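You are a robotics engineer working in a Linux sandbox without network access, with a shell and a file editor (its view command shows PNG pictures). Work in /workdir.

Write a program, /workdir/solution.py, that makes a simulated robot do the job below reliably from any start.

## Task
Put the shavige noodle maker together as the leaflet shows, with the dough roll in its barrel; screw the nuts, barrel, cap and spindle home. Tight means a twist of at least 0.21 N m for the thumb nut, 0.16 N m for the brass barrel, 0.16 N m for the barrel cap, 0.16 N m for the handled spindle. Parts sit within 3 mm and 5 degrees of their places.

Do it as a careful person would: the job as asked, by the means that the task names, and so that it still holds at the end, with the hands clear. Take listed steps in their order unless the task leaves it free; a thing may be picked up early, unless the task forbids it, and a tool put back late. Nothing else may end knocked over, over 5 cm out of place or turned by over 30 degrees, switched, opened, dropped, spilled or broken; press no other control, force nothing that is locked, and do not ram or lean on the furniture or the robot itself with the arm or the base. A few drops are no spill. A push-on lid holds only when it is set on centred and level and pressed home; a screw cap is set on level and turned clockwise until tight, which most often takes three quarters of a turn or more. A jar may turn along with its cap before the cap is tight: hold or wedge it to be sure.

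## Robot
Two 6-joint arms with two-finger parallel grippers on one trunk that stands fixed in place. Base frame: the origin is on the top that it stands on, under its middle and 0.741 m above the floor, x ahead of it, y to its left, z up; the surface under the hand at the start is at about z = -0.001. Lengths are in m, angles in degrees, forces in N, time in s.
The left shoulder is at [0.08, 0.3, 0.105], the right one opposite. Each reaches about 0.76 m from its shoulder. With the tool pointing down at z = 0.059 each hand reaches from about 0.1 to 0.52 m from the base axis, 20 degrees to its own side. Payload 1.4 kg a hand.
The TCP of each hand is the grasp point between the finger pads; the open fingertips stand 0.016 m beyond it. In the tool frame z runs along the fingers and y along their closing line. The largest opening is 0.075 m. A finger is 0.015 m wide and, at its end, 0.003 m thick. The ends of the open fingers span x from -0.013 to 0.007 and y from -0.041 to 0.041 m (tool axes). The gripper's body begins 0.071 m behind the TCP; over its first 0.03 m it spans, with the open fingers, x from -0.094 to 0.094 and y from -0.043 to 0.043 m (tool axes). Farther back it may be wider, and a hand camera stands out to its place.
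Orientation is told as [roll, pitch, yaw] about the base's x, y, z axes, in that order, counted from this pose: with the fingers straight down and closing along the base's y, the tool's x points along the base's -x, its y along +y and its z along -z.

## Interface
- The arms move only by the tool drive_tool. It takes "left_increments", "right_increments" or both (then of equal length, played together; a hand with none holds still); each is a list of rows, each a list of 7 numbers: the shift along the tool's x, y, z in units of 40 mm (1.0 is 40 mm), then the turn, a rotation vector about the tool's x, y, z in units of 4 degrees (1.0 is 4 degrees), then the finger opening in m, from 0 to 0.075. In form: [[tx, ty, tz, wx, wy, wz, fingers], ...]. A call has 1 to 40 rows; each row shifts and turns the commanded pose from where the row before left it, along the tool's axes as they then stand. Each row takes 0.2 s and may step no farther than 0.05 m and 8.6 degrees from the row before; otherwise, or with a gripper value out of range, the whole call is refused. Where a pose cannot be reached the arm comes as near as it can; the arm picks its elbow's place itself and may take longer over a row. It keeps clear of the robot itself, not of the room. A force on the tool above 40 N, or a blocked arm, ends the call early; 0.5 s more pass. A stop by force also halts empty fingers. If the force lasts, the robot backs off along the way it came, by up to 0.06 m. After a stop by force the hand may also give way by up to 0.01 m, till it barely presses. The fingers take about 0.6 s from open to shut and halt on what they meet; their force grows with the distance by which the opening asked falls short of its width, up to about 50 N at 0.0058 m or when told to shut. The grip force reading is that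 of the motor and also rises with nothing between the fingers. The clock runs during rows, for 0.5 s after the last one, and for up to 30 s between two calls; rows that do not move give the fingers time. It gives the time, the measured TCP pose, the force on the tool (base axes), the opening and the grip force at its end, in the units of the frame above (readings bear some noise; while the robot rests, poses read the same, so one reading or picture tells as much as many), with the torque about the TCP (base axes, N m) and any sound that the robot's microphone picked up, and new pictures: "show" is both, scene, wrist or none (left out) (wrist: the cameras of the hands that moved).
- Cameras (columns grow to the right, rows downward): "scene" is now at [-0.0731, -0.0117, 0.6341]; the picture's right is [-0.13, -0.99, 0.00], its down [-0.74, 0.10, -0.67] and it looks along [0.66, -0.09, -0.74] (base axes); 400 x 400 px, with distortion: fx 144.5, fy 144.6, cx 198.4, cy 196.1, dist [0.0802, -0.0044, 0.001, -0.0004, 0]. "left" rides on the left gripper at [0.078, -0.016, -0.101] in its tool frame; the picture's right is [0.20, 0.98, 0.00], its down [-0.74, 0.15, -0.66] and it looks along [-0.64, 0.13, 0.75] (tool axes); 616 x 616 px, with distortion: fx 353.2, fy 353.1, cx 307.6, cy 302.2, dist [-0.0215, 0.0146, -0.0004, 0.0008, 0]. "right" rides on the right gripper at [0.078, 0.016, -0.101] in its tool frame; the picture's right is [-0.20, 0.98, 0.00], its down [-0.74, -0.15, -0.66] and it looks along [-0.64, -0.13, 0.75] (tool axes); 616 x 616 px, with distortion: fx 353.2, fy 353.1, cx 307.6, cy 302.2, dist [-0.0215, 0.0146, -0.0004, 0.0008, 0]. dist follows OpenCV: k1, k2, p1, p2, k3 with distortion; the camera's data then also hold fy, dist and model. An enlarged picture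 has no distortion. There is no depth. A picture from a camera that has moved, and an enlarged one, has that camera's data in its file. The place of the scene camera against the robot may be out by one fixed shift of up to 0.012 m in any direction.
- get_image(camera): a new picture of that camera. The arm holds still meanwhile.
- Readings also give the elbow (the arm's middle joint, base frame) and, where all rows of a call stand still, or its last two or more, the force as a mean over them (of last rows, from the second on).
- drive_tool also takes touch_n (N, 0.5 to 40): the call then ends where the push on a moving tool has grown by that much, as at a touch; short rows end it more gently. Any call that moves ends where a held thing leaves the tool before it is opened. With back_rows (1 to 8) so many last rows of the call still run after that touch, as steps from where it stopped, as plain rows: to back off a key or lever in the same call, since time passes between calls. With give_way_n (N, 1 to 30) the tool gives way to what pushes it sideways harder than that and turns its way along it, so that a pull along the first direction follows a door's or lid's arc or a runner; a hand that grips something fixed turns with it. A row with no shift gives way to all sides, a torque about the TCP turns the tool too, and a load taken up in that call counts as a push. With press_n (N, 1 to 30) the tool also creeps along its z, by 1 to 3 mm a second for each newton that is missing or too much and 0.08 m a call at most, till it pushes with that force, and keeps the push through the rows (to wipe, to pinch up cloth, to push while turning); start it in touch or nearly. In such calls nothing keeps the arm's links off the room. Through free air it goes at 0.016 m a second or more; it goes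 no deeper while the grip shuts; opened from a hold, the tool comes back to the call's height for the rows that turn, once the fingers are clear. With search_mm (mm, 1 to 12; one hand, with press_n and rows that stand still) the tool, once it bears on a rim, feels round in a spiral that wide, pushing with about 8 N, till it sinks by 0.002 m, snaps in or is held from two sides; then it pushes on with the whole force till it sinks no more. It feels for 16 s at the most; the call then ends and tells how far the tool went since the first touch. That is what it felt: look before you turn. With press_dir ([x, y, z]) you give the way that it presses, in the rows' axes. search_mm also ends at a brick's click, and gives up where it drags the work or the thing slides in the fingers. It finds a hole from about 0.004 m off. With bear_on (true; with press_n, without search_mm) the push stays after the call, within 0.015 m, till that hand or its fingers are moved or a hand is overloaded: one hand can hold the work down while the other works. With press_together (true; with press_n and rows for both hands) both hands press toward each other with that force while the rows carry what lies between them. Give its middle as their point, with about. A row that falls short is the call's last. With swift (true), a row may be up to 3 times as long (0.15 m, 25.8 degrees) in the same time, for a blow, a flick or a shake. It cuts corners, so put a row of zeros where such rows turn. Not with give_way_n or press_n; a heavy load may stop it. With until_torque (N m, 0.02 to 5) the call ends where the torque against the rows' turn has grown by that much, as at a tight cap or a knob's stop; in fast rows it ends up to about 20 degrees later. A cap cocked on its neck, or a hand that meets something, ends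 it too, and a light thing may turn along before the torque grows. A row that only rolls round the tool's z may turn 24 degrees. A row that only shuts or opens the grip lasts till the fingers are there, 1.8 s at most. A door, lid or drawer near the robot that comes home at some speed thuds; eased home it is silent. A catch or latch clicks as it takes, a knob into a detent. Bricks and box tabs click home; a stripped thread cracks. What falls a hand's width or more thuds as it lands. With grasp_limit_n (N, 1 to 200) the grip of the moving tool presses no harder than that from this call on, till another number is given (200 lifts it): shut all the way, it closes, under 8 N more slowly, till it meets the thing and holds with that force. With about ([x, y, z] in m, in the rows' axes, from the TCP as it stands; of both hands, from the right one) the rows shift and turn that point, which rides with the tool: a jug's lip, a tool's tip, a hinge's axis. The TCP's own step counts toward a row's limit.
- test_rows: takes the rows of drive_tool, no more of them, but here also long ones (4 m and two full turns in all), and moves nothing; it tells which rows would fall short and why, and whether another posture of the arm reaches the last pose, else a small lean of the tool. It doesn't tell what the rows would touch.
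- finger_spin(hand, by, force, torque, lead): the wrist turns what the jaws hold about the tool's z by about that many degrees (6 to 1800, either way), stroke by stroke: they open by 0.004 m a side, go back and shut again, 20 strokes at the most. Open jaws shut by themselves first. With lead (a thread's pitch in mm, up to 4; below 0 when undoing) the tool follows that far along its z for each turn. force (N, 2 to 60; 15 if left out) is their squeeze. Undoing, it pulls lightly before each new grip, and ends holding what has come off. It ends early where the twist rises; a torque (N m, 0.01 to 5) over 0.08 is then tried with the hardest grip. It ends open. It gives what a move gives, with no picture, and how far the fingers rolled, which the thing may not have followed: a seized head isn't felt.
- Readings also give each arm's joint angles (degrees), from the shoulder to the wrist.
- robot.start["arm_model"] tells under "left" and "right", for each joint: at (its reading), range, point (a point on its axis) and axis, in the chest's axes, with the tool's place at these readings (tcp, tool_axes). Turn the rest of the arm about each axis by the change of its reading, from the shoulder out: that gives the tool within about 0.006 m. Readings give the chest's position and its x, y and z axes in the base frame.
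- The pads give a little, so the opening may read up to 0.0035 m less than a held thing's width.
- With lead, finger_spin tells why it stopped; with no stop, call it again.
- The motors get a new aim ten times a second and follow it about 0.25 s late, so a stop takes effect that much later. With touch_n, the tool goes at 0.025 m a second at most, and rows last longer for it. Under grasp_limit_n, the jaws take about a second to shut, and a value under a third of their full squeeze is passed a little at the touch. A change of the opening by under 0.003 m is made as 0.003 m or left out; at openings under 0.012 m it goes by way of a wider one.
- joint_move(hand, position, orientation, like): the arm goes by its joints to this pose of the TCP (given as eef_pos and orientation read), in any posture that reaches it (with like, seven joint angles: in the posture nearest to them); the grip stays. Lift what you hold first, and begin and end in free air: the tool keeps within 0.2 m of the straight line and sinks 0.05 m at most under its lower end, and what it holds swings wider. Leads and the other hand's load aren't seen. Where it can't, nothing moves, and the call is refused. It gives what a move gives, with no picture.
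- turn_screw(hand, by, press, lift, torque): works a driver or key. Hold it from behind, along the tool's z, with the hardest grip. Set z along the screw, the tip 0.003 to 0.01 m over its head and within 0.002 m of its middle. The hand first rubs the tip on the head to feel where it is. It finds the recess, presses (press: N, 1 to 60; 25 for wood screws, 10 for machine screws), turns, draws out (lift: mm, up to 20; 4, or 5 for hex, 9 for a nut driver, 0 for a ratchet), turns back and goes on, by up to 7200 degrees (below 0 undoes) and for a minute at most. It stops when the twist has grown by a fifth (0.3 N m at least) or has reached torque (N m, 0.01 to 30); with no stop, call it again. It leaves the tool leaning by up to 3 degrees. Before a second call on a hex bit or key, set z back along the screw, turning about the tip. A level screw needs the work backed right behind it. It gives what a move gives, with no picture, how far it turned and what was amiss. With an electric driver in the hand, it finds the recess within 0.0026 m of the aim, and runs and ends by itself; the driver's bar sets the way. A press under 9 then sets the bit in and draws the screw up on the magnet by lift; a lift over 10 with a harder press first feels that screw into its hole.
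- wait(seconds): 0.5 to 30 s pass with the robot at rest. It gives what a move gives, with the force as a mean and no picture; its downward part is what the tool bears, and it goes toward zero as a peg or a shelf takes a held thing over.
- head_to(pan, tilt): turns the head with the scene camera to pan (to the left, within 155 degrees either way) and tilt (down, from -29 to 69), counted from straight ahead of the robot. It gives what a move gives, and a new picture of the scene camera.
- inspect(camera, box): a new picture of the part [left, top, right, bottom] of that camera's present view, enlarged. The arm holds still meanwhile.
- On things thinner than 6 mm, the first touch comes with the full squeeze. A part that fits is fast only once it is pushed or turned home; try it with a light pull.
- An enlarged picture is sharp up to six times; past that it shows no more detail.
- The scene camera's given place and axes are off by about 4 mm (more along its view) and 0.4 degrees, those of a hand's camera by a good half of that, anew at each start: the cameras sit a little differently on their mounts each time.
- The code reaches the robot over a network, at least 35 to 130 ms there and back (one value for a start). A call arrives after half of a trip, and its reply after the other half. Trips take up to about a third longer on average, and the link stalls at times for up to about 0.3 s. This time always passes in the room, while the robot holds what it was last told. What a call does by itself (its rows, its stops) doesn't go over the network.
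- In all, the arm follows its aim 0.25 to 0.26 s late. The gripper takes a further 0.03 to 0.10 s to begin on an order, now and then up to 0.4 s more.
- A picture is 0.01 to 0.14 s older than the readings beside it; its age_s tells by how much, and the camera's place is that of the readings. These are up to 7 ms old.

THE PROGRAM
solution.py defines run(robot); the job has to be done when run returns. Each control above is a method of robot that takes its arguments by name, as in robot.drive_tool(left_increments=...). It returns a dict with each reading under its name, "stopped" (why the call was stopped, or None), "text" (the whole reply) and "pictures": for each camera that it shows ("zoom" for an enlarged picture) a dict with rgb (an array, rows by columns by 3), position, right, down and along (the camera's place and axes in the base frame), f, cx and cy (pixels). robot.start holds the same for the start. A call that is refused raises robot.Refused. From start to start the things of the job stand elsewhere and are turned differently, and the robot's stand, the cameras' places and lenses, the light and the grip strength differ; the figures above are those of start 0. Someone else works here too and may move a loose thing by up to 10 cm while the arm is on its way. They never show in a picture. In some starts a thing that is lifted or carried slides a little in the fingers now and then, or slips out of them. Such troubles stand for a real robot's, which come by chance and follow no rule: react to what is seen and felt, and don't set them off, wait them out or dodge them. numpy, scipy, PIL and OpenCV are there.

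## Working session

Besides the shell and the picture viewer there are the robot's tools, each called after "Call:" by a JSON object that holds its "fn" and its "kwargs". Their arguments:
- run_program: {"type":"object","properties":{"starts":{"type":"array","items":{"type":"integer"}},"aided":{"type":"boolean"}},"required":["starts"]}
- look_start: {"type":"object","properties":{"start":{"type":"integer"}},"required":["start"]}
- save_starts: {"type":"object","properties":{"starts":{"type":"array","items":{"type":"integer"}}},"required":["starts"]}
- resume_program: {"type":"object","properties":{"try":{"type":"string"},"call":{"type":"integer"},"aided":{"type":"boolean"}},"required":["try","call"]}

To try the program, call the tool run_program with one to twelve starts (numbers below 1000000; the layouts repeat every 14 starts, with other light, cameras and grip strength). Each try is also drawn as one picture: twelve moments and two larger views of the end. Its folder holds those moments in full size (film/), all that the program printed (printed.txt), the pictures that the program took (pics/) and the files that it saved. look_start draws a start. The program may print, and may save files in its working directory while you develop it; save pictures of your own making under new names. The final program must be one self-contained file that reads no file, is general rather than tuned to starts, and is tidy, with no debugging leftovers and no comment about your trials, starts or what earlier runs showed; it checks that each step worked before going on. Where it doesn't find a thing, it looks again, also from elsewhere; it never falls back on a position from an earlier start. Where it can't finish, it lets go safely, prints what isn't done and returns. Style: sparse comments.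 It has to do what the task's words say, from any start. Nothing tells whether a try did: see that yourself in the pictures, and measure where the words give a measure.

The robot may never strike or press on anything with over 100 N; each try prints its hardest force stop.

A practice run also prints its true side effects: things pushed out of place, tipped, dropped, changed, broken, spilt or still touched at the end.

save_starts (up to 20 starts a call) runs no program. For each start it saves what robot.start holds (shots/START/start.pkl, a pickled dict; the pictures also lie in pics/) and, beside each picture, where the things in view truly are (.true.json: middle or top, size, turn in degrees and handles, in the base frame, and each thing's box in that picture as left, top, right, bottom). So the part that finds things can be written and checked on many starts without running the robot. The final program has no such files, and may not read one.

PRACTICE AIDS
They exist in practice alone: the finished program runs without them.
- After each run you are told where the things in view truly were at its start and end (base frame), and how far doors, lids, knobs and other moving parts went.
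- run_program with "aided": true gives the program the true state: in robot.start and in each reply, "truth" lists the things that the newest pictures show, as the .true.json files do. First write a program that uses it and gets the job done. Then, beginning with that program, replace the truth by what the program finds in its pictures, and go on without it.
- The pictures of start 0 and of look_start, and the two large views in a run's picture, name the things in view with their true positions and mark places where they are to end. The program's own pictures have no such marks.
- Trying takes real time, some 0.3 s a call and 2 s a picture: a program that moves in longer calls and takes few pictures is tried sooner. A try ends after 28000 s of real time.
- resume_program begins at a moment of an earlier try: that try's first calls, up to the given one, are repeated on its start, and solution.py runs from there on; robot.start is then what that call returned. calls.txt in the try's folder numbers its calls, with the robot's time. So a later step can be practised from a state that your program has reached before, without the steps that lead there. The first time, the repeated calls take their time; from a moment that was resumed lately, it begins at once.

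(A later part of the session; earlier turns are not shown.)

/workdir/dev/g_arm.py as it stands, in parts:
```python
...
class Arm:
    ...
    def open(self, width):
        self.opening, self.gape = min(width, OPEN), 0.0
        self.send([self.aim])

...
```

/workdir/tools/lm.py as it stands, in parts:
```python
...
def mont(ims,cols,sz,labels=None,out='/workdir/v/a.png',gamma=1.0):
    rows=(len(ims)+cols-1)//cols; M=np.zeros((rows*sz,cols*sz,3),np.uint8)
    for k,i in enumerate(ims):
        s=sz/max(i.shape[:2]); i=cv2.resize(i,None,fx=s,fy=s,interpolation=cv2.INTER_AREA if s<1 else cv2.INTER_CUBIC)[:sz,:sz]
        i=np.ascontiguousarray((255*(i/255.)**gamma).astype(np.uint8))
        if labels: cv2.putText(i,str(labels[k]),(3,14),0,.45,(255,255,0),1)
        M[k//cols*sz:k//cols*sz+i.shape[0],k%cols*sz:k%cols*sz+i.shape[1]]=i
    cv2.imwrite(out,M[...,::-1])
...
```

```bash
cd /workdir; cat dev/g_arm.py dev/h_bench.py
```

```text
from f_body import *

WEIGHTS = {"collar": 4.3, "barrel": 3.1, "cap": 2.4, "spindle": 1.2, "nut": 0.9}


def camera_pose(picture):
    return frame(picture["position"], rot(rotvec(np.array([picture[k] for k in ("right", "down", "along")]).T)))


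def line(start, end, count=6):
    return np.array([nudged(start, s * gap(start, end)) for s in np.linspace(0, 1, count + 1)[1:]])


class Arm:
    """One arm. Angles and poses are true ones: the readings plus the offsets that the cameras found."""

    FRICTION = np.array([0.24, 0.55, 0.45, 0.55, 0.45, 0.36]) * DEG
    PLAY = np.array([0.14, 0.035, 0.025, 0.035, 0.03, 0.05]) * DEG
    SOFTNESS = np.array([0.72, 0.72, 0.72, 5.2, 5.2, 5.2]) * DEG
    JITTER = 0.18 * DEG

    def __init__(self, robot, side):
        start = robot.start
        self.robot, self.side, self.lens = robot, side, start["pictures"][side]
        self.chain = Chain(start["arm_model"][side], start["chest position"])
        self.offsets, self.links, self.load, self.ready = np.zeros(6), None, None, True
        self.read(start)
        self.mount = self.given_mount = inv(self.chain.forward(self.motors)) @ camera_pose(self.lens)
        self.hull = Hull(self.chain, self.mount[:3, 3])
        self.opening, self.gape, self.aim, self.adrift = min(self.width, OPEN), 0.0, self.motors, True
        self.friction, self.bias = self.FRICTION, np.zeros(6)

    @property
    def q(self):
        return self.links + self.offsets + self.sag

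    @property
    def tool(self):
        return self.chain.forward(self.q)

    def within(self, q):
        return np.clip(q, *(self.chain.limits + np.array([2, -2]) * DEG).T + self.offsets)

    def bearing(self, q):
        """How far the command has to lie off the motors to carry the load."""
        weight = WEIGHTS.get(self.load.kind, 0.4) if self.load else 0
        return self.bias - weight * self.SOFTNESS * self.chain.levers(q, self.chain.home[:3, 3])

    def note(self, reading):
        coarse, fine = np.array(self.angles)[Chain.USED] * DEG, self.chain.inverse(self.chain.stand @ reading)
        self.motors = fine if (abs(fine - coarse) < DEG).all() else coarse
        self.links = np.clip(self.motors if self.links is None else self.links,
                             self.motors - self.PLAY, self.motors + self.PLAY)
        self.sag = self.chain.droop(self.links)

    def read(self, reply):
        axes = Rotation.from_euler("xyz", reply[self.side + "_orientation"], degrees=True).as_matrix() @ DOWN
        self.width, self.angles = reply[self.side + "_width"], reply[self.side + "_joint angles"]
        self.note(frame(reply[self.side + "_eef_pos"], axes))
        self.force = np.array(reply[self.side + "_contact_force"])
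        self.torque = np.array(reply[self.side + "_ft_torque"])

    def regain_aim(self):
        """A stop, or the other arm's joint move, shifts the commanded pose; a joint move on the spot sets it anew."""
        pose = inv(self.chain.stand) @ self.chain.forward(self.motors)
        angles = Rotation.from_matrix(pose[:3, :3] @ DOWN).as_euler("xyz", degrees=True)
        try:
            reply = self.robot.joint_move(hand=self.side, position=pose[:3, 3].tolist(), orientation=angles.tolist(),
                                          like=list(self.angles))
        except self.robot.Refused:
            return
        self.aim, self.adrift = self.motors, bool(reply["stopped"])
        self.read(reply)

    def send(self, aims, **options):
        """Command these motor angles, one for each row; tells whether a rise in torque ended the move."""
        poses = self.chain.forward(np.vstack([self.aim, aims]))
        steps = inv(poses[:-1]) @ poses[1:]
        rows = np.c_[steps[:, :3, 3] / 0.04, rotvec(steps[:, :3, :3]) / (4 * DEG), np.full(len(aims), self.opening)]
        for first in range(0, len(rows), 40):
            reply = self.robot.drive_tool(**{self.side + "_increments": rows[first:first + 40].tolist()}, **options)
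            self.read(reply)
            if reply["stopped"]:
                self.aim, self.adrift = self.motors, True
                if "torque grew" in reply["stopped"]:
                    return True
                if "left the tool" in reply["stopped"]:
                    self.unload()
                raise Trouble(reply["stopped"])
            self.adrift |= "out of reach" in reply["text"]
            if "would meet" in reply["text"]:
                self.aim = self.motors
                raise Trouble("the %s arm comes too near the robot" % self.side)
        self.aim = aims[-1]
        return False

    def follow(self, path, pace=1.0, free=True, **options):
        """Go through the joint angles of path, leading each joint by its friction."""
        path = np.vstack([self.q, path])
        if self.chain.margin(path[1:] - self.offsets).min() < 0:
            raise Trouble("a pose is out of reach")
        dense = np.vstack([path[:1]] + [np.linspace(a, b, 9)[1:] for a, b in zip(path, path[1:])])
        poses = self.chain.forward(dense)
        steps = inv(poses[:-1]) @ poses[1:]
        effort = np.maximum(norm(steps[:, :3, 3], axis=1) / 0.036, norm(rotvec(steps[:, :3, :3]), axis=1) / (7 * DEG))
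        done = np.r_[0, np.cumsum(effort + 1e-9)] / pace
        count = int(done[-1] + 0.8 * min(done[-1], 1.25)) + 1
        shares = np.minimum(1, 0.5 + np.minimum(np.arange(count), np.arange(count)[::-1]))
        marks = np.r_[0, np.cumsum(shares)] / shares.sum() * done[-1]
        way = np.array([np.interp(marks, done, column) for column in dense.T]).T
        way -= self.offsets + self.chain.droop(way)
        lead, aims = np.zeros(6), []
        for before, after, bearing in zip(way, way[1:], self.bearing(way[1:])):
            lead = np.clip(lead + (after - before) / (0.25 * DEG), -1, 1)
            aim = after + bearing + lead * (self.friction + self.PLAY)
            aims += self.rows_to(aims[-1] if aims else self.aim, aim, 3 if "swift" in options else 1)
        stopped = self.send(aims, **options)
        lag = gap(self.chain.forward(self.motors), self.chain.forward(self.aim))
        if free and (norm(lag[:3]) > 0.035 or norm(lag[3:]) > 7 * DEG):
            self.aim, self.adrift = self.motors, True
            raise Trouble("the %s arm did not get where it was sent" % self.side)
        if free and pace < 0.6:
            self.learn(lead)
        return stopped

    def rows_to(self, start, end, stride=1):
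        twist = gap(self.chain.forward(start), self.chain.forward(end)) / stride
        return list(np.linspace(start, end, int(max(norm(twist[:3]) / 0.048, norm(twist[3:]) / (8.4 * DEG))) + 2)[1:])

    def learn(self, lead):
        """Keep track of how far friction and a load hold the joints off their command."""
        surprise = (abs(lead) == 1) * (self.aim - self.motors - self.bearing(self.q) - lead * self.friction)
        self.friction = np.clip(self.friction + 0.08 * lead * surprise, 0.5 * self.FRICTION, 1.6 * self.FRICTION)
        if self.load:
            self.bias = self.bias + 0.2 * surprise

    def straight(self, pose, pace=1.0, free=True, **options):
        return self.follow(self.chain.inverse(line(self.tool, pose)), pace, free, **options)

    def nudge(self, pose, twist, tolerance, free=True):
        """Move a pose that rides with the tool by a small twist, with as few joints as that takes."""
        ride = inv(self.tool) @ pose
        effect = np.array([gap(pose, T @ ride) for T in self.chain.forward(self.q + 1e-6 * np.eye(6))]).T
        effect, wanted = effect / 1e-6 / tolerance[:, None], twist / tolerance
        used = effect * (np.arange(1, 64)[:, None, None] >> np.arange(6) & 1)
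        squares = np.swapaxes(used, 1, 2) @ used
        moves = np.linalg.solve(squares + np.eye(6) / (10 * DEG) ** 2, (wanted @ used)[..., None])
        cost = (((used @ moves)[..., 0] - wanted) ** 2).sum(1) + np.einsum("nii", squares) * (0.6 * self.JITTER) ** 2
        move = moves[cost.argmin(), :, 0]
        way, still = np.sign(move), self.motors + self.bearing(self.q)
        strain = np.clip(way * (self.aim - still), 0.85 * self.friction, (5 if free else 1.6) * self.friction)
        slack = way * self.PLAY - abs(way) * (self.motors - self.links)
        self.send(self.rows_to(self.aim, still + move + slack + way * strain))
        if free:
            self.learn(way)

    def open(self, width):
        self.opening, self.gape = min(width, OPEN), 0.0
        self.send([self.aim])

    def shut(self, force):
        self.opening, self.gape = 0.0, max(self.opening, self.gape)
        self.send([self.aim], grasp_limit_n=force)

    def unload(self):
        part, self.load, self.bias = self.load, None, np.zeros(6)
        if part:
            part.pose, part.solids = self.tool @ part.grip, SHAPES[part.kind]
from g_arm import *


class Thing:
    def __init__(self, kind, pose):
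        self.kind, self.solids, self.pose = kind, SHAPES[kind], pose
        self.skin, self.sure, self.evidence = SKINS[kind], True, 0
        self.middle = (self.skin.max(0) + self.skin.min(0)) / 2 * Z
        self.reach = norm(self.skin - self.middle, axis=1).max()

    @property
    def centre(self):
        return apply(self.pose, self.middle)


SKINS = {kind: np.vstack([s.skin(6 * MM) for s in solids]) for kind, solids in SHAPES.items()}
HULLS = {kind: [p[ConvexHull(p).vertices] for p in (s.skin(3 * MM) for s in solids)] for kind, solids in SHAPES.items()}
PERIODS = {"base": 120, "collar": 120, "spindle": 180}


class Bench:
    """What is known of the table and the things on it, and the ways of the arms among them."""

    FAR = 0.03
    CELL = 0.008

    def __init__(self, robot):
        self.robot, self.table = robot, 0.0
        self.arms = [Arm(robot, side) for side in ("left", "right")]
        self.plates = [Thing("plate", frame(arm.chain.points[0] * (1, 1, 0))) for arm in self.arms]
        self.feet = np.vstack([carried(plate.pose, FOOT) for plate in self.plates])
        self.things, self.clutter, self.corner = list(self.plates), np.ones((2, 2, 2)), np.zeros(3)
        self.lens, self.scene_fix = robot.start["pictures"]["scene"], np.eye(4)

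    def other(self, arm):
        return self.arms[arm is self.arms[0]]

    def distance(self, balls, things):
        """For each set of balls, how far it keeps from the things, counted up to FAR."""
        flat, owner = balls.reshape(-1, 4), np.repeat(np.arange(len(balls)), balls.shape[1])
        least, low, high = np.full(len(balls), self.FAR), flat.min(0), flat.max(0)
        for thing in things:
            centre, reach = thing.centre, thing.reach + self.FAR
            if norm(np.clip(centre, low[:3], high[:3]) - centre) > reach + high[3]:
                continue
            near = np.flatnonzero(abs(flat[:, 2] - centre[2]) < reach + flat[:, 3])
            near = near[norm(flat[near, :3] - centre, axis=1) < reach + flat[near, 3]]
            local = apply(inv(thing.pose), flat[near, :3]) + Z * 0.006 * (thing.kind == "saucer")
            for solid in thing.solids:
                np.minimum.at(least, owner[near], solid.distance(local) - flat[near, 3])
        return least

    def room(self, balls, skip=()):
        cells = np.moveaxis(balls[..., :3] - self.corner, -1, 0) / self.CELL
        room = ndimage.map_coordinates(self.clutter, cells, order=1, mode="nearest") - balls[..., 3]
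        return np.minimum(room.min(1), self.distance(balls, [t for t in self.things if t not in skip]))

    def clearance(self, arm, q, hand, skip=(), alone=False):
        """For each row of joint angles, the least distance to anything; the fingertips may come closer to the table."""
        result, other = np.full(len(q), -1.0), self.other(arm)
        fixed = [POLE] + other.hull.balls(other.q, other.hull.hand(other.width)[::-9])[:1 if alone else 6]
        knuckles = KNUCKLES + FINGER_DOTS[-1][0] - hand[0]
        knuckles = np.vstack([knuckles, knuckles * (1, -1, 1, 1)])
        reached = np.flatnonzero(arm.chain.margin(q - arm.offsets) > 1.5 * DEG)
        for rows in np.array_split(reached, len(reached) // 64 + 1) if len(reached) else ():
            links = arm.hull.balls(q[rows], hand)
            balls = np.concatenate(links[2:], 1)
            outer = np.concatenate(links[3:5] + [links[5][:, hand[:, 3] > 2 * MM], links[5][:, ::12]], 1)
            heights = balls[..., 2] - balls[..., 3] - self.table
            heights[:, -len(hand):] += 0.006 * (norm(hand[:, :3], axis=1) < 0.05)
            read = inv(arm.chain.stand) @ arm.chain.forward(q[rows] - arm.offsets - arm.chain.droop(q[rows]))
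            result[rows] = np.min([self.room(balls, skip), heights.min(1), apart(carried(read, knuckles), self.feet),
                                   apart(outer, np.concatenate(links[:2], 1)) - 0.008,
                                   apart(np.concatenate([links[2], outer], 1), np.vstack(fixed)) + 0.004], 0)
        return result

    def hand(self, arm):
        """The balls of a hand with what it holds."""
        balls = arm.hull.hand(arm.width if arm.load else arm.opening)
        if arm.load:
            balls = np.vstack([balls, np.insert(apply(arm.load.grip, arm.load.skin[::3]), 3, 2 * MM, 1)])
        return balls

    def route(self, arm, goal):
        """Joint angles to pass on the way to goal, keeping well clear but for the two ends."""
        hand, skip = self.hand(arm), [arm.load]
        if arm.chain.margin(goal - arm.offsets) < 1.5 * DEG:
            raise Blocked("a pose is out of reach")
        ends = np.array([arm.within(arm.q), goal])
        places, slack = arm.chain.forward(ends)[:, :3, 3], self.clearance(arm, ends, hand, skip)

        def passable(q):
            points = arm.chain.forward(q)[:, :3, 3]
            away = norm(points[:, None] - places, axis=2)
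            good = points[:, 2] > np.minimum(self.table + 0.11, (places[:, 2] - 0.02 + 0.6 * away).min(1))
            need = np.minimum(0.022, (slack - 0.003 + 0.15 * away).min(1))
            good[good] = self.clearance(arm, q[good], hand, skip) >= need[good]
            return good

        def joined(a, b):
            way = np.linspace(a, b, int(norm((b - a) * [1, 1, 1, .6, .6, .4]) / (2.5 * DEG)) + 2)
            return passable(way[3::7]).all() and passable(way).all()

        if joined(*ends):
            return ends[1:]
        trees, rng = [[ends[:1]], [ends[1:]]], np.random.default_rng(0)
        vias = np.array([arm.chain.raised(q, height) for height in (0.04, 0.1, 0.18) for q in ends])
        for scale in (10, 20, 30, 45, 60, 60):
            vias = vias[passable(vias) & (abs(arm.chain.inverse(arm.chain.forward(vias)) - vias).max(1) < 1e-3)]
            for via in vias[:14]:
                ways = [next((np.vstack([way, via]) for way in sorted(tree, key=lambda w: norm(w[-1] - via))[:4]
                              if joined(way[-1], via)), None) for tree in trees]
                if all(way is not None for way in ways):
                    way = [*ways[0], *ways[1][-2::-1]]
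                    for k in range(len(way) - 2, 0, -1):
                        if len(way) > 3 and joined(way[k - 1], way[k + 1]):
                            del way[k]
                    return way[1:]
                for tree, way in zip(trees, ways):
                    tree += [] if way is None else [way]
            vias = np.linspace(*ends, 80) + rng.normal(0, scale * DEG, (80, 6)) * [.6, 1, 1, 1, .5, .5]
            vias = vias[norm(vias[:, None] - ends, axis=2).sum(1).argsort()]
        raise Blocked("no clear way for the %s arm" % arm.side)

    def travel(self, arm, goal):
        for _ in range(2):
            if arm.adrift:
                arm.regain_aim()
            self.other(arm).adrift = True
            arm.follow(self.route(arm, goal))
            arm.adrift = norm(gap(arm.tool, arm.chain.forward(goal))[:3]) > (12 if arm.load else 6) * MM
            self.log("arrived", gap(arm.tool, arm.chain.forward(goal)) / TWIST, "ADRIFT" * int(arm.adrift))
            if not arm.adrift:
                break

    def upward(self, tools):
        """The way up from tool poses; it slants away from an arm's foot that is near."""
        rays = (tools[..., None, :3, 3] - self.feet[:, :3]) * (1, 1, 0)
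        return Z + 0.6 * unit((rays * (norm(rays, axis=-1, keepdims=True) < 0.09)).sum(-2))

    def escape(self, arm, tool, least=5):
        """Joint angles, a centimetre apart, that lead from a tool pose out into the open."""
        start, back, options = arm.chain.inverse(tool), -tool[:3, 2], []
        if np.isnan(start).any():
            raise Trouble("a pose is out of reach")
        for direction in (unit(self.upward(tool)), unit(Z + back), back, unit(back * (1, 1, 0.1))):
            way = [start]
            for _ in range(12):
                q = arm.chain.inverse(shifted(arm.chain.forward(way[-1]), 0.01 * direction))
                reached = arm.chain.margin(q - arm.offsets) > 3 * DEG
                way.append(q if reached else arm.within(arm.chain.raised(way[-1], 0.01)))
            room = self.clearance(arm, np.array(way), self.hand(arm), [arm.load])
            end = least + np.minimum(room[least:], 0.012).argmax()
            loss = np.maximum(min(room[0], 0.004) - room[:end + 1], 0).sum() + 0.2 * max(0.012 - room[end], 0)
            options.append((loss, way[:end + 1]))
            if loss < 0.5 * MM:
                break
        return min(options, key=lambda option: option[0])[1]

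    def close_in(self, arm, tool, least=5):
        way = self.escape(arm, tool, least)
        if arm.adrift or abs(way[-1] - arm.q).max() > 6 * DEG:
            self.travel(arm, way[-1])
        arm.follow(way[::-1], 0.45)

    def withdraw(self, arm):
        arm.follow(self.escape(arm, arm.tool)[1:], 0.5)

    def camera(self, arm):
        return arm.tool @ arm.mount if arm else self.scene_fix @ camera_pose(self.lens)

    def raw_pixels(self, arm, points):
        lens, c = arm.lens if arm else self.lens, apply(inv(self.camera(arm)), points)
        x = np.clip(c[:, :2] / np.maximum(c[:, 2:], 0.01), -2, 2)
        r2 = (x ** 2).sum(1, keepdims=True)
        return x * (1 + lens["dist"][0] * r2 + lens["dist"][1] * r2 ** 2) * lens["f"] + [lens["cx"], lens["cy"]]

    def look(self, arm, points):
        """An enlarged view of the points, by the camera of that arm or, for None, the scene camera."""
        size = len((arm.lens if arm else self.lens)["rgb"])
        u = np.clip(self.raw_pixels(arm, points), 0, size)
        half = max(np.ptp(u, axis=0).max() / 2, size / 12)
        middle = np.clip((u.max(0) + u.min(0)) / 2, half, size - half)
        corners = [int(round(v)) for v in np.r_[middle - half, middle + half]]
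        picture = self.robot.inspect(camera=arm.side if arm else "scene", box=corners)["pictures"]["zoom"]
        if arm:
            arm.note(camera_pose(picture) @ inv(arm.given_mount))
        pose = self.camera(arm) if arm else self.scene_fix @ camera_pose(picture)
        return View(picture["rgb"], picture["f"], (picture["cx"], picture["cy"]), pose,
                    gripper(arm.tool, arm.width) if arm else [])
```

```bash
cd /workdir; cat tools/sol_dev.py dev/devtools.py dev/aid.py tools/build.py; cat dev/c_shapes.py; ls runs | tail -20
```

```text
import sys, traceback, json; sys.path.insert(0,'/workdir/dev')
import o_job, m_hands
from o_job import *
from devtools import *
START=os.getcwd().split('start')[-1].split('_')[0]
INJ=json.load(open('/workdir/inject.json')).get(START,{})
if 'witness' in INJ: m_hands.WITNESSED=tuple(BANDS)
class E(Job,Debug):
    def travel(s,arm,goal):
        if arm.load and s.done in INJ.get('drop',[]):
            INJ['drop'].remove(s.done); way=s.route(arm,goal)
            arm.follow([arm.q+(way[0]-arm.q)*.25]); arm.opening=OPEN; arm.follow([arm.q+(way[0]-arm.q)*.3])
            arm.shut(20); arm.unload(); raise Trouble('injected drop')
        return super().travel(arm,goal)
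watch(Arm)
def run(robot):
    t=time.time(); o_job.Job=E; r=Rec(robot)
    try:
        if 'resume' in INJ:
            e=E.__new__(E); e.restore(r,'/workdir/runs/'+INJ['resume']); e.holds={k:Holds(k,e.arms[0].hull) for k in BANDS}
            for step in STEPS[e.done:INJ.get('until',14)]:
                e.log('STEP',e.done,step[0]); e.persist(7,e.step,*step); e.save(str(e.done))
            e.persist(4,e.clear_hands)
        else: o_job.run(r)
    except Exception as x:
        open('log.txt','a').write(traceback.format_exc()); print('CRASH',repr(x)[:150])
    for l in open('log.txt'):
        if 'TROUBLE' in l: print(l.strip()[:110])
import os, time, pickle
from d_vision import *
np.set_printoptions(precision=2, suppress=True, linewidth=200)
U = np.r_[[MM] * 3, [DEG] * 3]


class Rec:
    """robot wrapper: counts calls, logs (pictures as png refs are in pics/)"""
    def __init__(s, robot):
        s.r = robot; s.start = robot.start; s.Refused = robot.Refused; s.n = 0; s.t = 0; s.truth = []; s.real = 0; s.last = robot.start
        s.f = open('calls.log', 'w')
    def __getattr__(s, n):
        if n.startswith('__'): raise AttributeError(n)
        def f(**k):
            s.n += 1; t = time.time()
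            r = getattr(s.r, n)(**k); s.real += time.time() - t
            s.t = r.get('time', s.t); s.truth = r.get('truth') or s.truth; s.last = r
            extra = [l for l in r['text'].split('\n') if not l.startswith(('time', 'left_', 'right_', 'chest', 'head', 'left joints', 'right joints', 'truth'))]
            print(s.n, s.t, n, {a: (len(b) if a.endswith('increments') else b) for a, b in k.items()}, r.get('stopped'), ' | '.join(extra)[:300], file=s.f, flush=True)
            return r
        return f


def overlay(view, bodies, sz=420, gamma=.7):
    ls = [Outline(s, T, view, 7) for s, T in bodies]; px = np.vstack([l.pixels for l in ls] + [np.zeros((0, 2))])
    H, W = view.rgb.shape[:2]; s = sz / max(W, H)
    im = cv2.resize((255 * (view.rgb / 255.) ** gamma).astype(np.uint8), None, fx=s, fy=s, interpolation=cv2.INTER_AREA)
    for l, c in zip(ls, [(255, 0, 0), (0, 255, 0), (0, 255, 255), (255, 0, 255)] * 20):
        for u in (l.pixels + .5) * s - .5: cv2.circle(im, tuple(np.round(u * 16).astype(int)), 9, c, -1, cv2.LINE_AA, 4)
    return im


class Debug:
    def log(self, *a):
        with open('log.txt', 'a') as f:
            if isinstance(a[-1], ValueError): import traceback; f.write(traceback.format_exc()); a += ('VALUEERROR',)
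            print('%d %.0fs' % (self.robot.n, self.robot.t), *[round(float(x), 2) if isinstance(x, (float, np.floating)) else x for x in a], file=f)
    def debug(self, tag, view, things, fit):
        os.makedirs('dbg', exist_ok=True)
        first = things[0]; rel = [(t.kind, inv(first.pose) @ t.pose) for t in things]
        others = [(t.kind, t.pose) for t in self.things if t not in things and norm(t.pose[:3, 3] - first.pose[:3, 3]) < .2]
        name = 'dbg/%04d_%s_%s' % (self.robot.n, tag, first.kind)
        self.log('  ', tag, first.kind, 'score %.2f seen %.2f' % (fit.score, fit.seen), gap(first.pose, fit.pose) / U)
        pickle.dump(dict(jpg=cv2.imencode('.jpg', view.rgb, [cv2.IMWRITE_JPEG_QUALITY, 97, cv2.IMWRITE_JPEG_SAMPLING_FACTOR, cv2.IMWRITE_JPEG_SAMPLING_FACTOR_444])[1], f=view.f, centre=view.centre, pose=view.pose,
                         screens=[T for _, T in view.screens], rel=rel, others=others, guess=first.pose, fit=fit.pose, score=fit.score, truth=self.robot.truth), open(name + '.pkl', 'wb'))
    def save(self, name):
        r = self.robot; self.log('SAVE', name)
        for o in [self] + self.arms: o.robot = None
        self.calls = r.n
        pickle.dump(self.__dict__, open('state_%s.pkl' % name, 'wb'))
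        for o in [self] + self.arms: o.robot = r
    def restore(self, robot, path):
        self.__dict__.update(pickle.load(open(path, 'rb'))); robot.n = self.calls
        for o in [self] + self.arms: o.robot = robot
        for t in self.things: t.__dict__.update({k: v for k, v in type(t)(t.kind, t.pose).__dict__.items() if k in ('solids', 'skin', 'middle', 'reach') or k not in t.__dict__})
    def debug_plan(self, plan):
        os.makedirs('dbg', exist_ok=True); im = plan.rgb.copy()
        for t in self.things:
            for u in Outline(t.solids, t.pose, plan, 4).pixels.round().astype(int): im[u[1], u[0]] = (255, 0, 0)
        r, c = np.nonzero(plan.valid[::8, ::8]); cv2.imwrite('dbg/%04d_plan.jpg' % self.robot.n, im[r.min() * 8:r.max() * 8, c.min() * 8:c.max() * 8, ::-1])
        pickle.dump((cv2.imencode('.jpg', plan.rgb, [cv2.IMWRITE_JPEG_QUALITY, 97, cv2.IMWRITE_JPEG_SAMPLING_FACTOR, cv2.IMWRITE_JPEG_SAMPLING_FACTOR_444])[1], plan.f, plan.table, plan.pose, np.packbits(plan.valid), [(t.kind, t.pose) for t in self.things]), open('dbg/%04d.plan' % self.robot.n, 'wb'))


def watch(Arm):
    """log aim - motors after every send"""
    send = Arm.send
    def spy(self, aims, **o):
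        try: return send(self, aims, **o)
        finally:
            if hasattr(self.robot, 'f'):
                a = np.asarray(aims)[-1]
                print('    lag', (a - self.motors) / DEG, gap(self.chain.forward(self.motors), self.chain.forward(a)) / U, 'q', (self.motors / DEG).round(), 'F', self.force, file=self.robot.f, flush=True)
    Arm.send = spy
from i_sight import *
KIND={'press base':'base','steel catch cup':'cup','teak leg':'leg','three-armed collar':'collar','thumb nut':'nut','noodle sieve':'sieve','brass barrel':'barrel','steamed dough roll':'dough','teak piston':'piston','barrel cap':'cap','handled spindle':'spindle','spindle holder':'holder'}
def all_truth(layout):
    import json,glob
    out={}
    for f in glob.glob('/workdir/shots/%d/pics/*.true.json'%layout):
        for t in json.load(open(f))['things']: out[(t['name'],tuple(t['centre']))]=t
    return list(out.values())
# concatenate dev/?_*.py into one file without the logging
import glob,re,ast,sys
out=[]
for f in sorted(glob.glob('/workdir/dev/?_*.py')):
    s=open(f).read()
    s=re.sub(r'^from \w_\w+ import \*\n+','',s)
    out.append(s.strip('\n'))
s='\n\n\n'.join(out)+'\n'
s=re.sub(r'^ *self\.(log|debug|debug_plan|save)\(.*\n','',s,flags=re.M)
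s=re.sub(r'^.*# DEV\n','',s,flags=re.M)
ast.parse(s)
dest=sys.argv[1] if len(sys.argv)>1 else '/workdir/built.py'
open(dest,'w').write(s)
print(len(s.split('\n')),'lines')
for k,l in enumerate(s.split('\n'),1):
    if len(l)>120: print(k,len(l),l.strip()[:60])
from b_solids import *

THIRDS = [frame(R=rot(Z * a * DEG)) for a in (0, 120, 240)]
STUDS = [T @ frame((0.066, 0, 0)) for T in THIRDS]
ACROSS = frame((0, 0, 0.0665), rot(Y * np.pi / 2))
SHAPES = {
    "base": [Turned([(0, 0, 0), (84, 0, 0), (85, 1.3, .4), (85, 10, 1), (83, 12, .5), (0, 12, 0)]),
             Turned([(32.1, 12.1, .4), (36.8, 12.1, .3), (36.8, 15.3, 0), (36.2, 16, .5), (33.6, 16, .5),
                     (32.1, 14.4, .5)], flank=0)]
    + [Turned([(0, 12.1, 0), (4, 12.1, .5), (4, 77.5, 0), (0, 77.5, 0)], T, .7) for T in STUDS]
    + [Turned([(0, 77.5, 0), (4, 77.5, 3), (4, 93, 0), (3, 95, 3), (0, 95, 0)], T, 3) for T in STUDS],
    "cup": [Turned([(0, 0, 0), (29.5, 0, .3), (31, 1.6, .5), (31, 29.2, .4), (30.4, 30, 1), (29, 30, .5),
                    (28.3, 29.2, .4), (28.3, 2.7, 0), (0, 2.7, 0)], flank=.3)],
    "leg": [Turned([(4.65, 1.5, 1), (6.15, 0, .5), (11.4, 0, .3), (12, 0.6, 1), (12, 59.3, .5), (11.4, 60, .5),
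                    (6.15, 60, .5), (4.65, 58.5, 1)])],
    "collar": [Turned([(18, 0, 0), (29.7, 0.3, 1), (29.7, 8, 1), (24.6, 8, 0), (24.6, 19, .3), (24, 20, .5),
                       (22.4, 20, .3), (21.2, 19, .5), (21.2, 16, 0), (18, 16, .5)])]
    + [Turned([(4.8, 0.3, .5), (13, 0.3, 1), (13, 7.4, 1), (12.4, 8, 0), (5.4, 8, 0), (4.8, 7.4, 2)], T) for T in STUDS]
    + [Block(box((28, 57), (-8.8, 8.8), (0.3, 7.2)), T, [(0, 4), (1, 5), (2, 6), (3, 7)]) for T in THIRDS],
    "nut": [Turned([(4.4, 1, .3), (5.4, 0, .5), (8.3, 0, .5), (9, 0.7, .2), (9, 5, 0), (13.3, 5, .6), (13.85, 5.7, .3),
                    (13.85, 15.2, .2), (13.27, 16, 1), (4.85, 16, .6), (4.4, 15.4, .6)], flank=.2)],
    "sieve": [Turned([(0, 0, 0), (19.5, 0, .3), (20.5, 1, .4), (20.5, 12, 1), (17.5, 12, .5), (17.5, 3, 0), (0, 3, 0)],
                     flank=.2)],
    "barrel": [Turned([(26, 0, .5), (29.3, 0.2, 1), (29.3, 12.3, .5), (28.6, 12.5, 0), (28.6, 15.2, 0), (27.9, 16, .5),
                       (24.5, 16.1, .5), (24.5, 74.5, 0), (24, 75, 1), (22.5, 75, .5), (21.5, 74, 1),
                       (21.5, 12, 0), (26, 12, 0)])],
    "dough": [Turned([(0, 0, 0), (15, 0, 0), (18, 3, 1), (19, 6.4, 0), (19, 32.4, 0), (18, 36, 1), (0, 36, 0)])],
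    "piston": [Turned([(0, 0, 0), (19, 0, .3), (20.5, 1.5, 1), (20.5, 13, 1), (19.5, 14, .5), (0, 14, 0)]),
               Turned([(0, 14, 0), (7, 14, 0), (7, 24.5, 1), (6, 25.5, 1), (0, 25.5, 0)], flank=.2)],
    "cap": [Turned([(26, 0, .5), (29.3, 0.7, 1), (29.3, 20.5, .4), (28.9, 21, 0), (28.9, 24.2, .6), (28.2, 25, 1),
                    (12, 25, .2), (12, 40.2, .6), (11.3, 41, 1), (8, 41, .5), (6.65, 39.3, 1), (6.65, 21, 0),
                    (26, 21, 0)])],
    "holder": [Turned([(0, 0, 0), (25.75, 0.5, 1), (25.75, 35, 1), (24.75, 36, 0), (7.75, 36, .5), (6.75, 35, 1),
                       (6.75, 6, 0), (0, 6, 0)])],
    "spindle": [Turned([(0, -52, 0), (5, -52, 1), (7.5, -48.75, 0), (8.3, -31, 0), (7, -10, 0), (7, 10, 0),
                        (8.3, 31, 0), (7.5, 48.75, 0), (5, 52, 1), (0, 52, 0)], ACROSS),
                Turned([(0, 0, 0), (5, 0, 1), (6, 1, 0), (6, 56.5, 0), (10, 56.5, 1), (10, 75, .5), (8, 77, .5),
                        (0, 77, 0)], flank=.7)],
    "saucer": [Turned([(0, 0, 0), (40, 0, .3), (40, 4, 1), (0, 4, 0)], flank=0)],
    "plate": [Block(box((-36, 36), (-100, 100), (0, 20)))],
}
040_start14
040_start16
040_start19
041_start6
041_start7
042_start20
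042_start22
042_start23
042_start25
042_start26
042_start27
043_start20
043_start6
044_start0
045_start25
045_start28
045_start30
045_start33
045_start34
045_start39
```

```bash
cd /workdir; python tools/build.py /workdir/solution.py; python -c "
import solution; print('ok')"; head -30 solution.py
```

```text
2142 lines
ok
import copy

import cv2
import numpy as np
from scipy import ndimage
from scipy.optimize import least_squares, linear_sum_assignment
from scipy.spatial import ConvexHull
from scipy.spatial.transform import Rotation

MM = 0.001
DEG = np.pi / 180
TWIST = np.array([MM, MM, MM, DEG, DEG, DEG])
X, Y, Z = np.eye(3)
DOWN = np.diag([-1.0, 1.0, -1.0])
norm = np.linalg.norm


class Trouble(Exception):
    """A step did not work out."""


class Blocked(Trouble):
    """A move was not begun, for want of a way."""


def unit(v):
    return v / np.maximum(norm(v, axis=-1, keepdims=True), 1e-12)


def rot(vector):
```

Call:
{"fn": "run_program", "kwargs": {"starts": [43,44,45]}}

```text
start 43: the program ran to its end; ended at 1397 s after 878 calls; force stops 1, the hardest at 40 N; side effects: none; picture: runs/046_start43/film.png
truly, at the start (base frame, m): steel catch cup middle [0.254, -0.679, 0.013], turned 79.0 degrees; teak leg middle [0.469, 0.001, 0.028], turned 70.0 degrees; teak leg middle [0.101, 0.047, 0.028], turned 174.0 degrees; teak leg middle [0.191, -0.098, 0.028], turned -171.0 degrees; three-armed collar middle [0.391, -0.118, 0.008], turned 96.0 degrees; steamed dough roll middle [0.462, -0.484, 0.018], turned 149.0 degrees; teak piston middle [0.51, -0.654, 0.011], turned 124.0 degrees; thumb nut middle [0.192, -0.224, 0.006], turned 6.0 degrees; thumb nut middle [0.235, -0.035, 0.006], turned -108.0 degrees; thumb nut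 middle [0.296, 0.015, 0.006], turned 26.0 degrees; brass barrel middle [0.309, -0.558, 0.026], turned 155.0 degrees; barrel cap middle [0.614, -0.607, 0.019], turned 11.0 degrees; handled spindle middle [0.469, -0.578, 0.008], turned -167.0 degrees; chilli powder cup middle [0.397, 0.255, 0.018], turned 94.0 degrees; cardamom cup middle [0.317, 0.25, 0.018], turned 94.0 degrees; window cup lid middle [0.477, 0.26, 0.008], turned 94.0 degrees
truly, at the end (base frame, m): steel catch cup middle [0.356, -0.302, 0.025], turned 140.0 degrees; teak leg middle [0.421, -0.303, 0.04], turned 41.0 degrees; teak leg middle [0.322, -0.245, 0.04], turned 117.0 degrees; teak leg middle [0.321, -0.359, 0.04], turned 114.0 degrees; three-armed collar middle [0.347, -0.288, 0.08], turned 30.0 degrees; thumb nut middle [0.321, -0.359, 0.086], turned -19.0 degrees; thumb nut middle [0.322, -0.245, 0.086], turned -179.0 degrees; thumb nut middle [0.421, -0.302, 0.086], turned -40.0 degrees; brass barrel middle [0.355, -0.303, 0.116], turned -118.0 degrees; barrel cap middle [0.355, -0.303, 0.162], turned 51.0 degrees; handled spindle middle [0.355, -0.303, 0.2], turned 64.0 degrees; tiffin tin middle [0.107, -0.808, 0.022], turned 94.0 degrees
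The noodle maker is put together.

start 44: the program ran to its end; ended at 1257 s after 718 calls; force stops 0; side effects: none; picture: runs/046_start44/film.png
truly, at the start (base frame, m): steel catch cup middle [0.297, -0.411, 0.009], turned -12.0 degrees; teak leg middle [0.455, -0.182, 0.024], turned 80.0 degrees; teak leg middle [0.162, -0.125, 0.024], turned 62.0 degrees; teak leg middle [0.224, -0.122, 0.024], turned 27.0 degrees; three-armed collar middle [0.432, -0.017, 0.004], turned 174.0 degrees; noodle sieve middle [0.065, -0.455, 0.0], turned 86.0 degrees; steamed dough roll middle [0.21, -0.551, 0.012], turned -131.0 degrees; teak piston middle [0.205, -0.461, 0.006], turned -39.0 degrees; thumb nut middle [0.223, 0.063, 0.002], turned 135.0 degrees; thumb nut middle [0.178, -0.204, 0.002], turned -64.0 degrees; thumb nut middle [0.116, -0.193, 0.002], turned -155.0 degrees; brass barrel middle [0.329, -0.124, 0.021], turned -176.0 degrees; barrel cap middle [0.343, -0.671, 0.014], turned -145.0 degrees; handled spindle middle [0.505, -0.64, 0.004], turned 174.0 degrees; chilli powder cup middle [0.431, 0.285, 0.014], turned 84.0 degrees; cardamom cup middle [0.351, 0.293, 0.014], turned 84.0 degrees
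truly, at the end (base frame, m): steel catch cup middle [0.299, -0.25, 0.021], turned -70.0 degrees; teak leg middle [0.24, -0.219, 0.036], turned -34.0 degrees; teak leg middle [0.301, -0.316, 0.036], turned -57.0 degrees; teak leg middle [0.355, -0.216, 0.036], turned -82.0 degrees; three-armed collar middle [0.284, -0.242, 0.076], turned 61.0 degrees; thumb nut middle [0.241, -0.218, 0.082], turned -30.0 degrees; thumb nut middle [0.355, -0.215, 0.082], turned 147.0 degrees; thumb nut middle [0.301, -0.316, 0.082], turned -11.0 degrees; brass barrel middle [0.299, -0.25, 0.111], turned 152.0 degrees; barrel cap middle [0.299, -0.25, 0.157], turned -167.0 degrees; handled spindle middle [0.299, -0.25, 0.196], turned 1.0 degrees; tiffin tin middle [-0.031, -0.716, 0.017], turned 84.0 degrees; tiffin tin middle [-0.046, -0.865, 0.017], turned 84.0 degrees; tiffin tin middle [0.12, -0.732, 0.017], turned 84.0 degrees
The noodle maker is put together.

start 45: the program ran to its end; ended at 1388 s after 788 calls; force stops 0; side effects: none; picture: runs/046_start45/film.png
truly, at the start (base frame, m): steel catch cup middle [0.29, -0.289, 0.009], turned 165.0 degrees; teak leg middle [0.344, 0.032, 0.024], turned -99.0 degrees; teak leg middle [0.24, 0.161, 0.024], turned -42.0 degrees; teak leg middle [0.267, 0.085, 0.024], turned 17.0 degrees; three-armed collar middle [0.42, 0.146, 0.004], turned -101.0 degrees; noodle sieve middle [0.299, -0.412, 0.0], turned -77.0 degrees; steamed dough roll middle [0.434, -0.232, 0.014], turned -88.0 degrees; teak piston middle [0.099, -0.093, 0.007], turned -110.0 degrees; thumb nut middle [0.183, 0.11, 0.002], turned 104.0 degrees; thumb nut middle [0.148, -0.032, 0.002], turned 92.0 degrees; thumb nut middle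 [0.147, 0.195, 0.002], turned -58.0 degrees; brass barrel middle [0.189, -0.291, 0.021], turned 108.0 degrees; barrel cap middle [0.443, -0.486, 0.014], turned -107.0 degrees; handled spindle middle [0.405, -0.346, 0.032], turned 1.0 degrees; window cup lid middle [0.399, 0.293, 0.004], turned 83.0 degrees; masoor dal cup middle [0.32, 0.302, 0.014], turned 83.0 degrees
truly, at the end (base frame, m): steel catch cup middle [0.28, -0.09, 0.021], turned 161.0 degrees; teak leg middle [0.345, -0.099, 0.036], turned -116.0 degrees; teak leg middle [0.253, -0.03, 0.036], turned -69.0 degrees; teak leg middle [0.24, -0.144, 0.036], turned 2.0 degrees; three-armed collar middle [0.297, -0.093, 0.076], turned -97.0 degrees; thumb nut middle [0.254, -0.031, 0.082], turned 86.0 degrees; thumb nut middle [0.24, -0.144, 0.082], turned 53.0 degrees; thumb nut middle [0.345, -0.099, 0.082], turned -121.0 degrees; brass barrel middle [0.28, -0.091, 0.111], turned 22.0 degrees; barrel cap middle [0.28, -0.091, 0.157], turned -13.0 degrees; handled spindle middle [0.28, -0.091, 0.196], turned 72.0 degrees; tiffin tin middle [-0.071, -0.693, 0.017], turned 83.0 degrees; tiffin tin middle [-0.054, -0.544, 0.017], turned 83.0 degrees; shallow tiffin lid middle [0.08, -0.71, 0.002], turned 83.0 degrees; tiffin tin middle [0.097, -0.561, 0.017], turned 83.0 degrees
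The noodle maker is put together.
```

```bash
cd /workdir; cp solution.py bak/solution_046.py; ls runs/046_start43; grep -n -i "stop\|force" runs/046_start43/calls.txt | head -20; head -5 runs/046_start43/calls.txt
```

```text
calls.txt
film
film.png
pics
printed.txt
solution.py
1 4.0 s drive_tool
2 7.5 s drive_tool
3 8.3 s joint_move
4 14.1 s drive_tool
5 14.8 s joint_move
```

View /workdir/runs/046_start43/film.png

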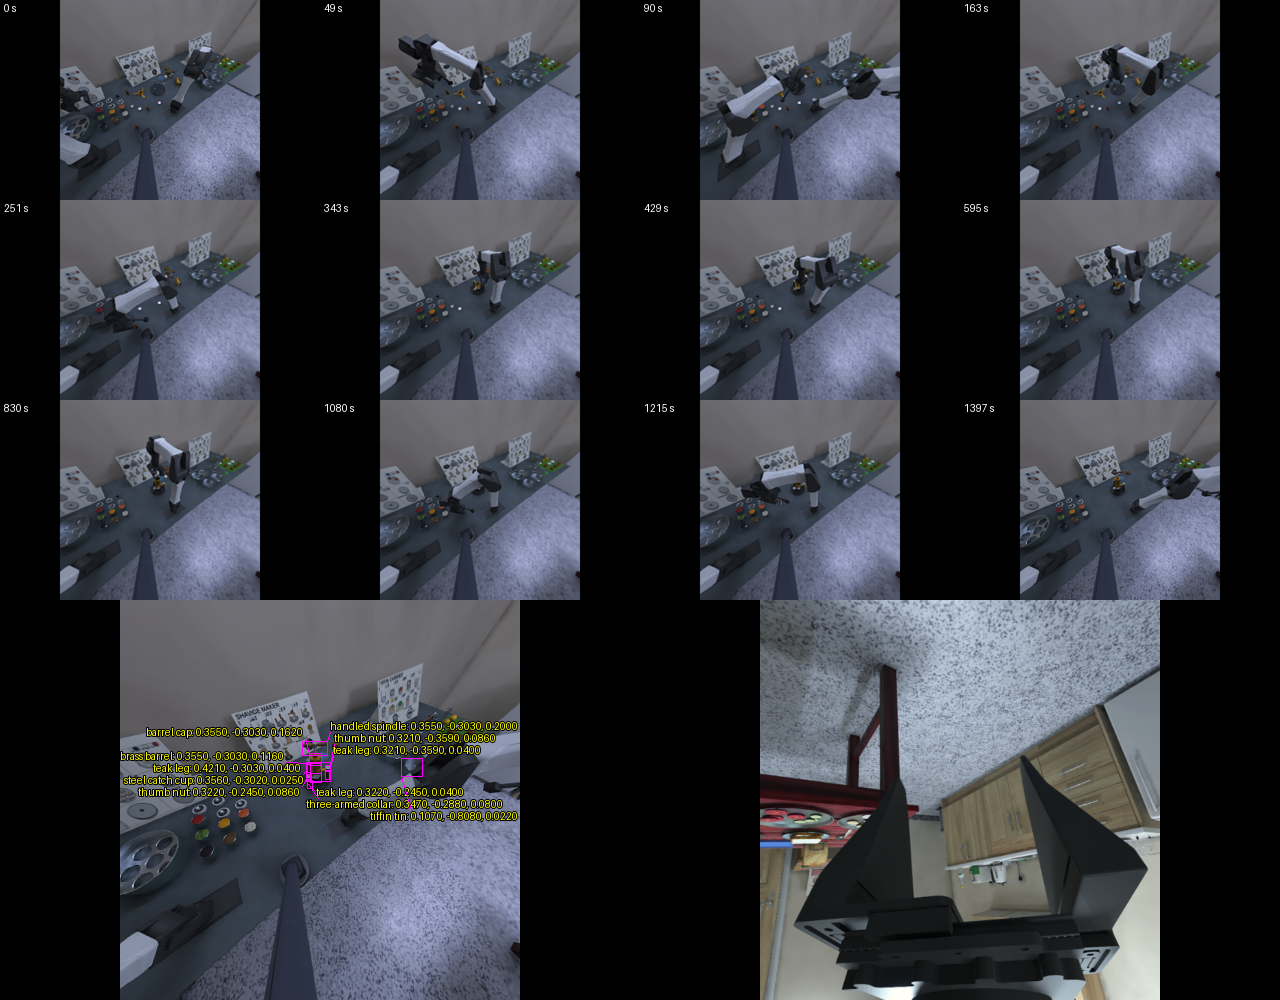

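```bash
cd /workdir; python - <<'E'
L=[l.split() for l in open('runs/046_start43/calls.txt')]
s=''
for i,l in enumerate(L):
    if i%100==0: s+='\n%d %s '%(i+1,l[1])
    s+={'drive_tool':'d','joint_move':'J','inspect':'i','head_to':'H'}.get(l[3],'?')
print(s)
print(set(len(l) for l in L))
E
ls runs/046_start43/pics | head -5; ls runs/046_start43/pics | wc -l; cat runs/046_start43/printed.txt; cat tools/mont.py
```

```text
1 4.0 ddJdJdiiiiiiiiiiiiiiiiiJdiidJdiiiidJdiidiidiidiidiididididdJdJdiidiidiidiidiididididididididddddddid
101 212.8 ididididddidididddddidididididididddidididdddddidididididddidididddddddididididddidididddddididididi
201 312.7 didddidididddddididididddididddddddddddddddddddddddddddddddddddddddddddiJdididddididididddididdddddd
301 490.9 ddddddddddddddddddddddddddddddddddddddiJdididddddddidididididddididddddddddddddddddddddddddddddddddd
401 696.4 ddddddddddddddddiJdididddddidididididididiidididididididJdJdiddddidididddidididididididddidididddddd
501 815.7 ididididididddididdddddddddddddddddddddddddiJdididddddidididididddidididddddidididididididddidididdd
601 940.4 ddddidididididddididddddddddddddddddddddddddddddddddddddddddddddddddiJdididddddddiddddidididdddJdJdJ
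701 1125.8 diddddiddJddiddiiiiiiiiiiiiiiiiidiidJdiiiidididididididdddJddJiidiidiidiidiidiidiidiidiidiidiidiiddd
801 1293.2 dJddiJddddddddddddddddddddddddddddddddddddddddddddddddddddddddddddididdddddiJd
{4}
000_left.json
000_left.png
000_right.json
000_right.png
000_scene.json
516
The noodle maker is put together.
import sys
from PIL import Image, ImageDraw
out=sys.argv[1]; cols=int(sys.argv[2]); sz=int(sys.argv[3]); fs=sys.argv[4:]
ims=[Image.open(f).convert('RGB') for f in fs]
ims=[i.resize((sz,int(sz*i.height/i.width)),Image.LANCZOS) for i in ims]
h=max(i.height for i in ims)
rows=(len(ims)+cols-1)//cols
M=Image.new('RGB',(cols*sz,rows*h))
for k,i in enumerate(ims):
    ImageDraw.Draw(i).text((3,3),'/'.join(fs[k].split('/')[-3:]).replace('/pics','').replace('.png',''),fill=(255,255,0))
    M.paste(i,((k%cols)*sz,(k//cols)*h))
M.save(out)
```

```bash
cd /workdir; cat > tools/pc.py <<'E'
# montage of the pictures that a run took between two calls:  pc.py RUN from to [cols size]
import sys,glob,subprocess
run='runs/'+sys.argv[1]; a,b=int(sys.argv[2]),int(sys.argv[3])
L=[l.split() for l in open(run+'/calls.txt')]
pics=sorted(f for f in glob.glob(run+'/pics/*.png') if not f.split('/')[-1].startswith('000'))
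n=[int(l[0]) for l in L if l[3] in('inspect','get_image','head_to')]
fs=[(k,f) for k,f in zip(n,pics) if a<=k<=b]
print(len(n),len(pics),[(k,f.split('/')[-1][:3]) for k,f in fs])
subprocess.run(['python','tools/mont.py','v/a.png']+(sys.argv[4:6] or ['5','260'])+[f for _,f in fs])
E
python tools/pc.py 046_start43 668 716 4 320
```

```text
255 255 [(669, '717'), (672, '720'), (674, '722'), (682, '730'), (687, '736'), (689, '738'), (691, '740'), (702, '751'), (707, '756'), (713, '763'), (716, '766')]
```

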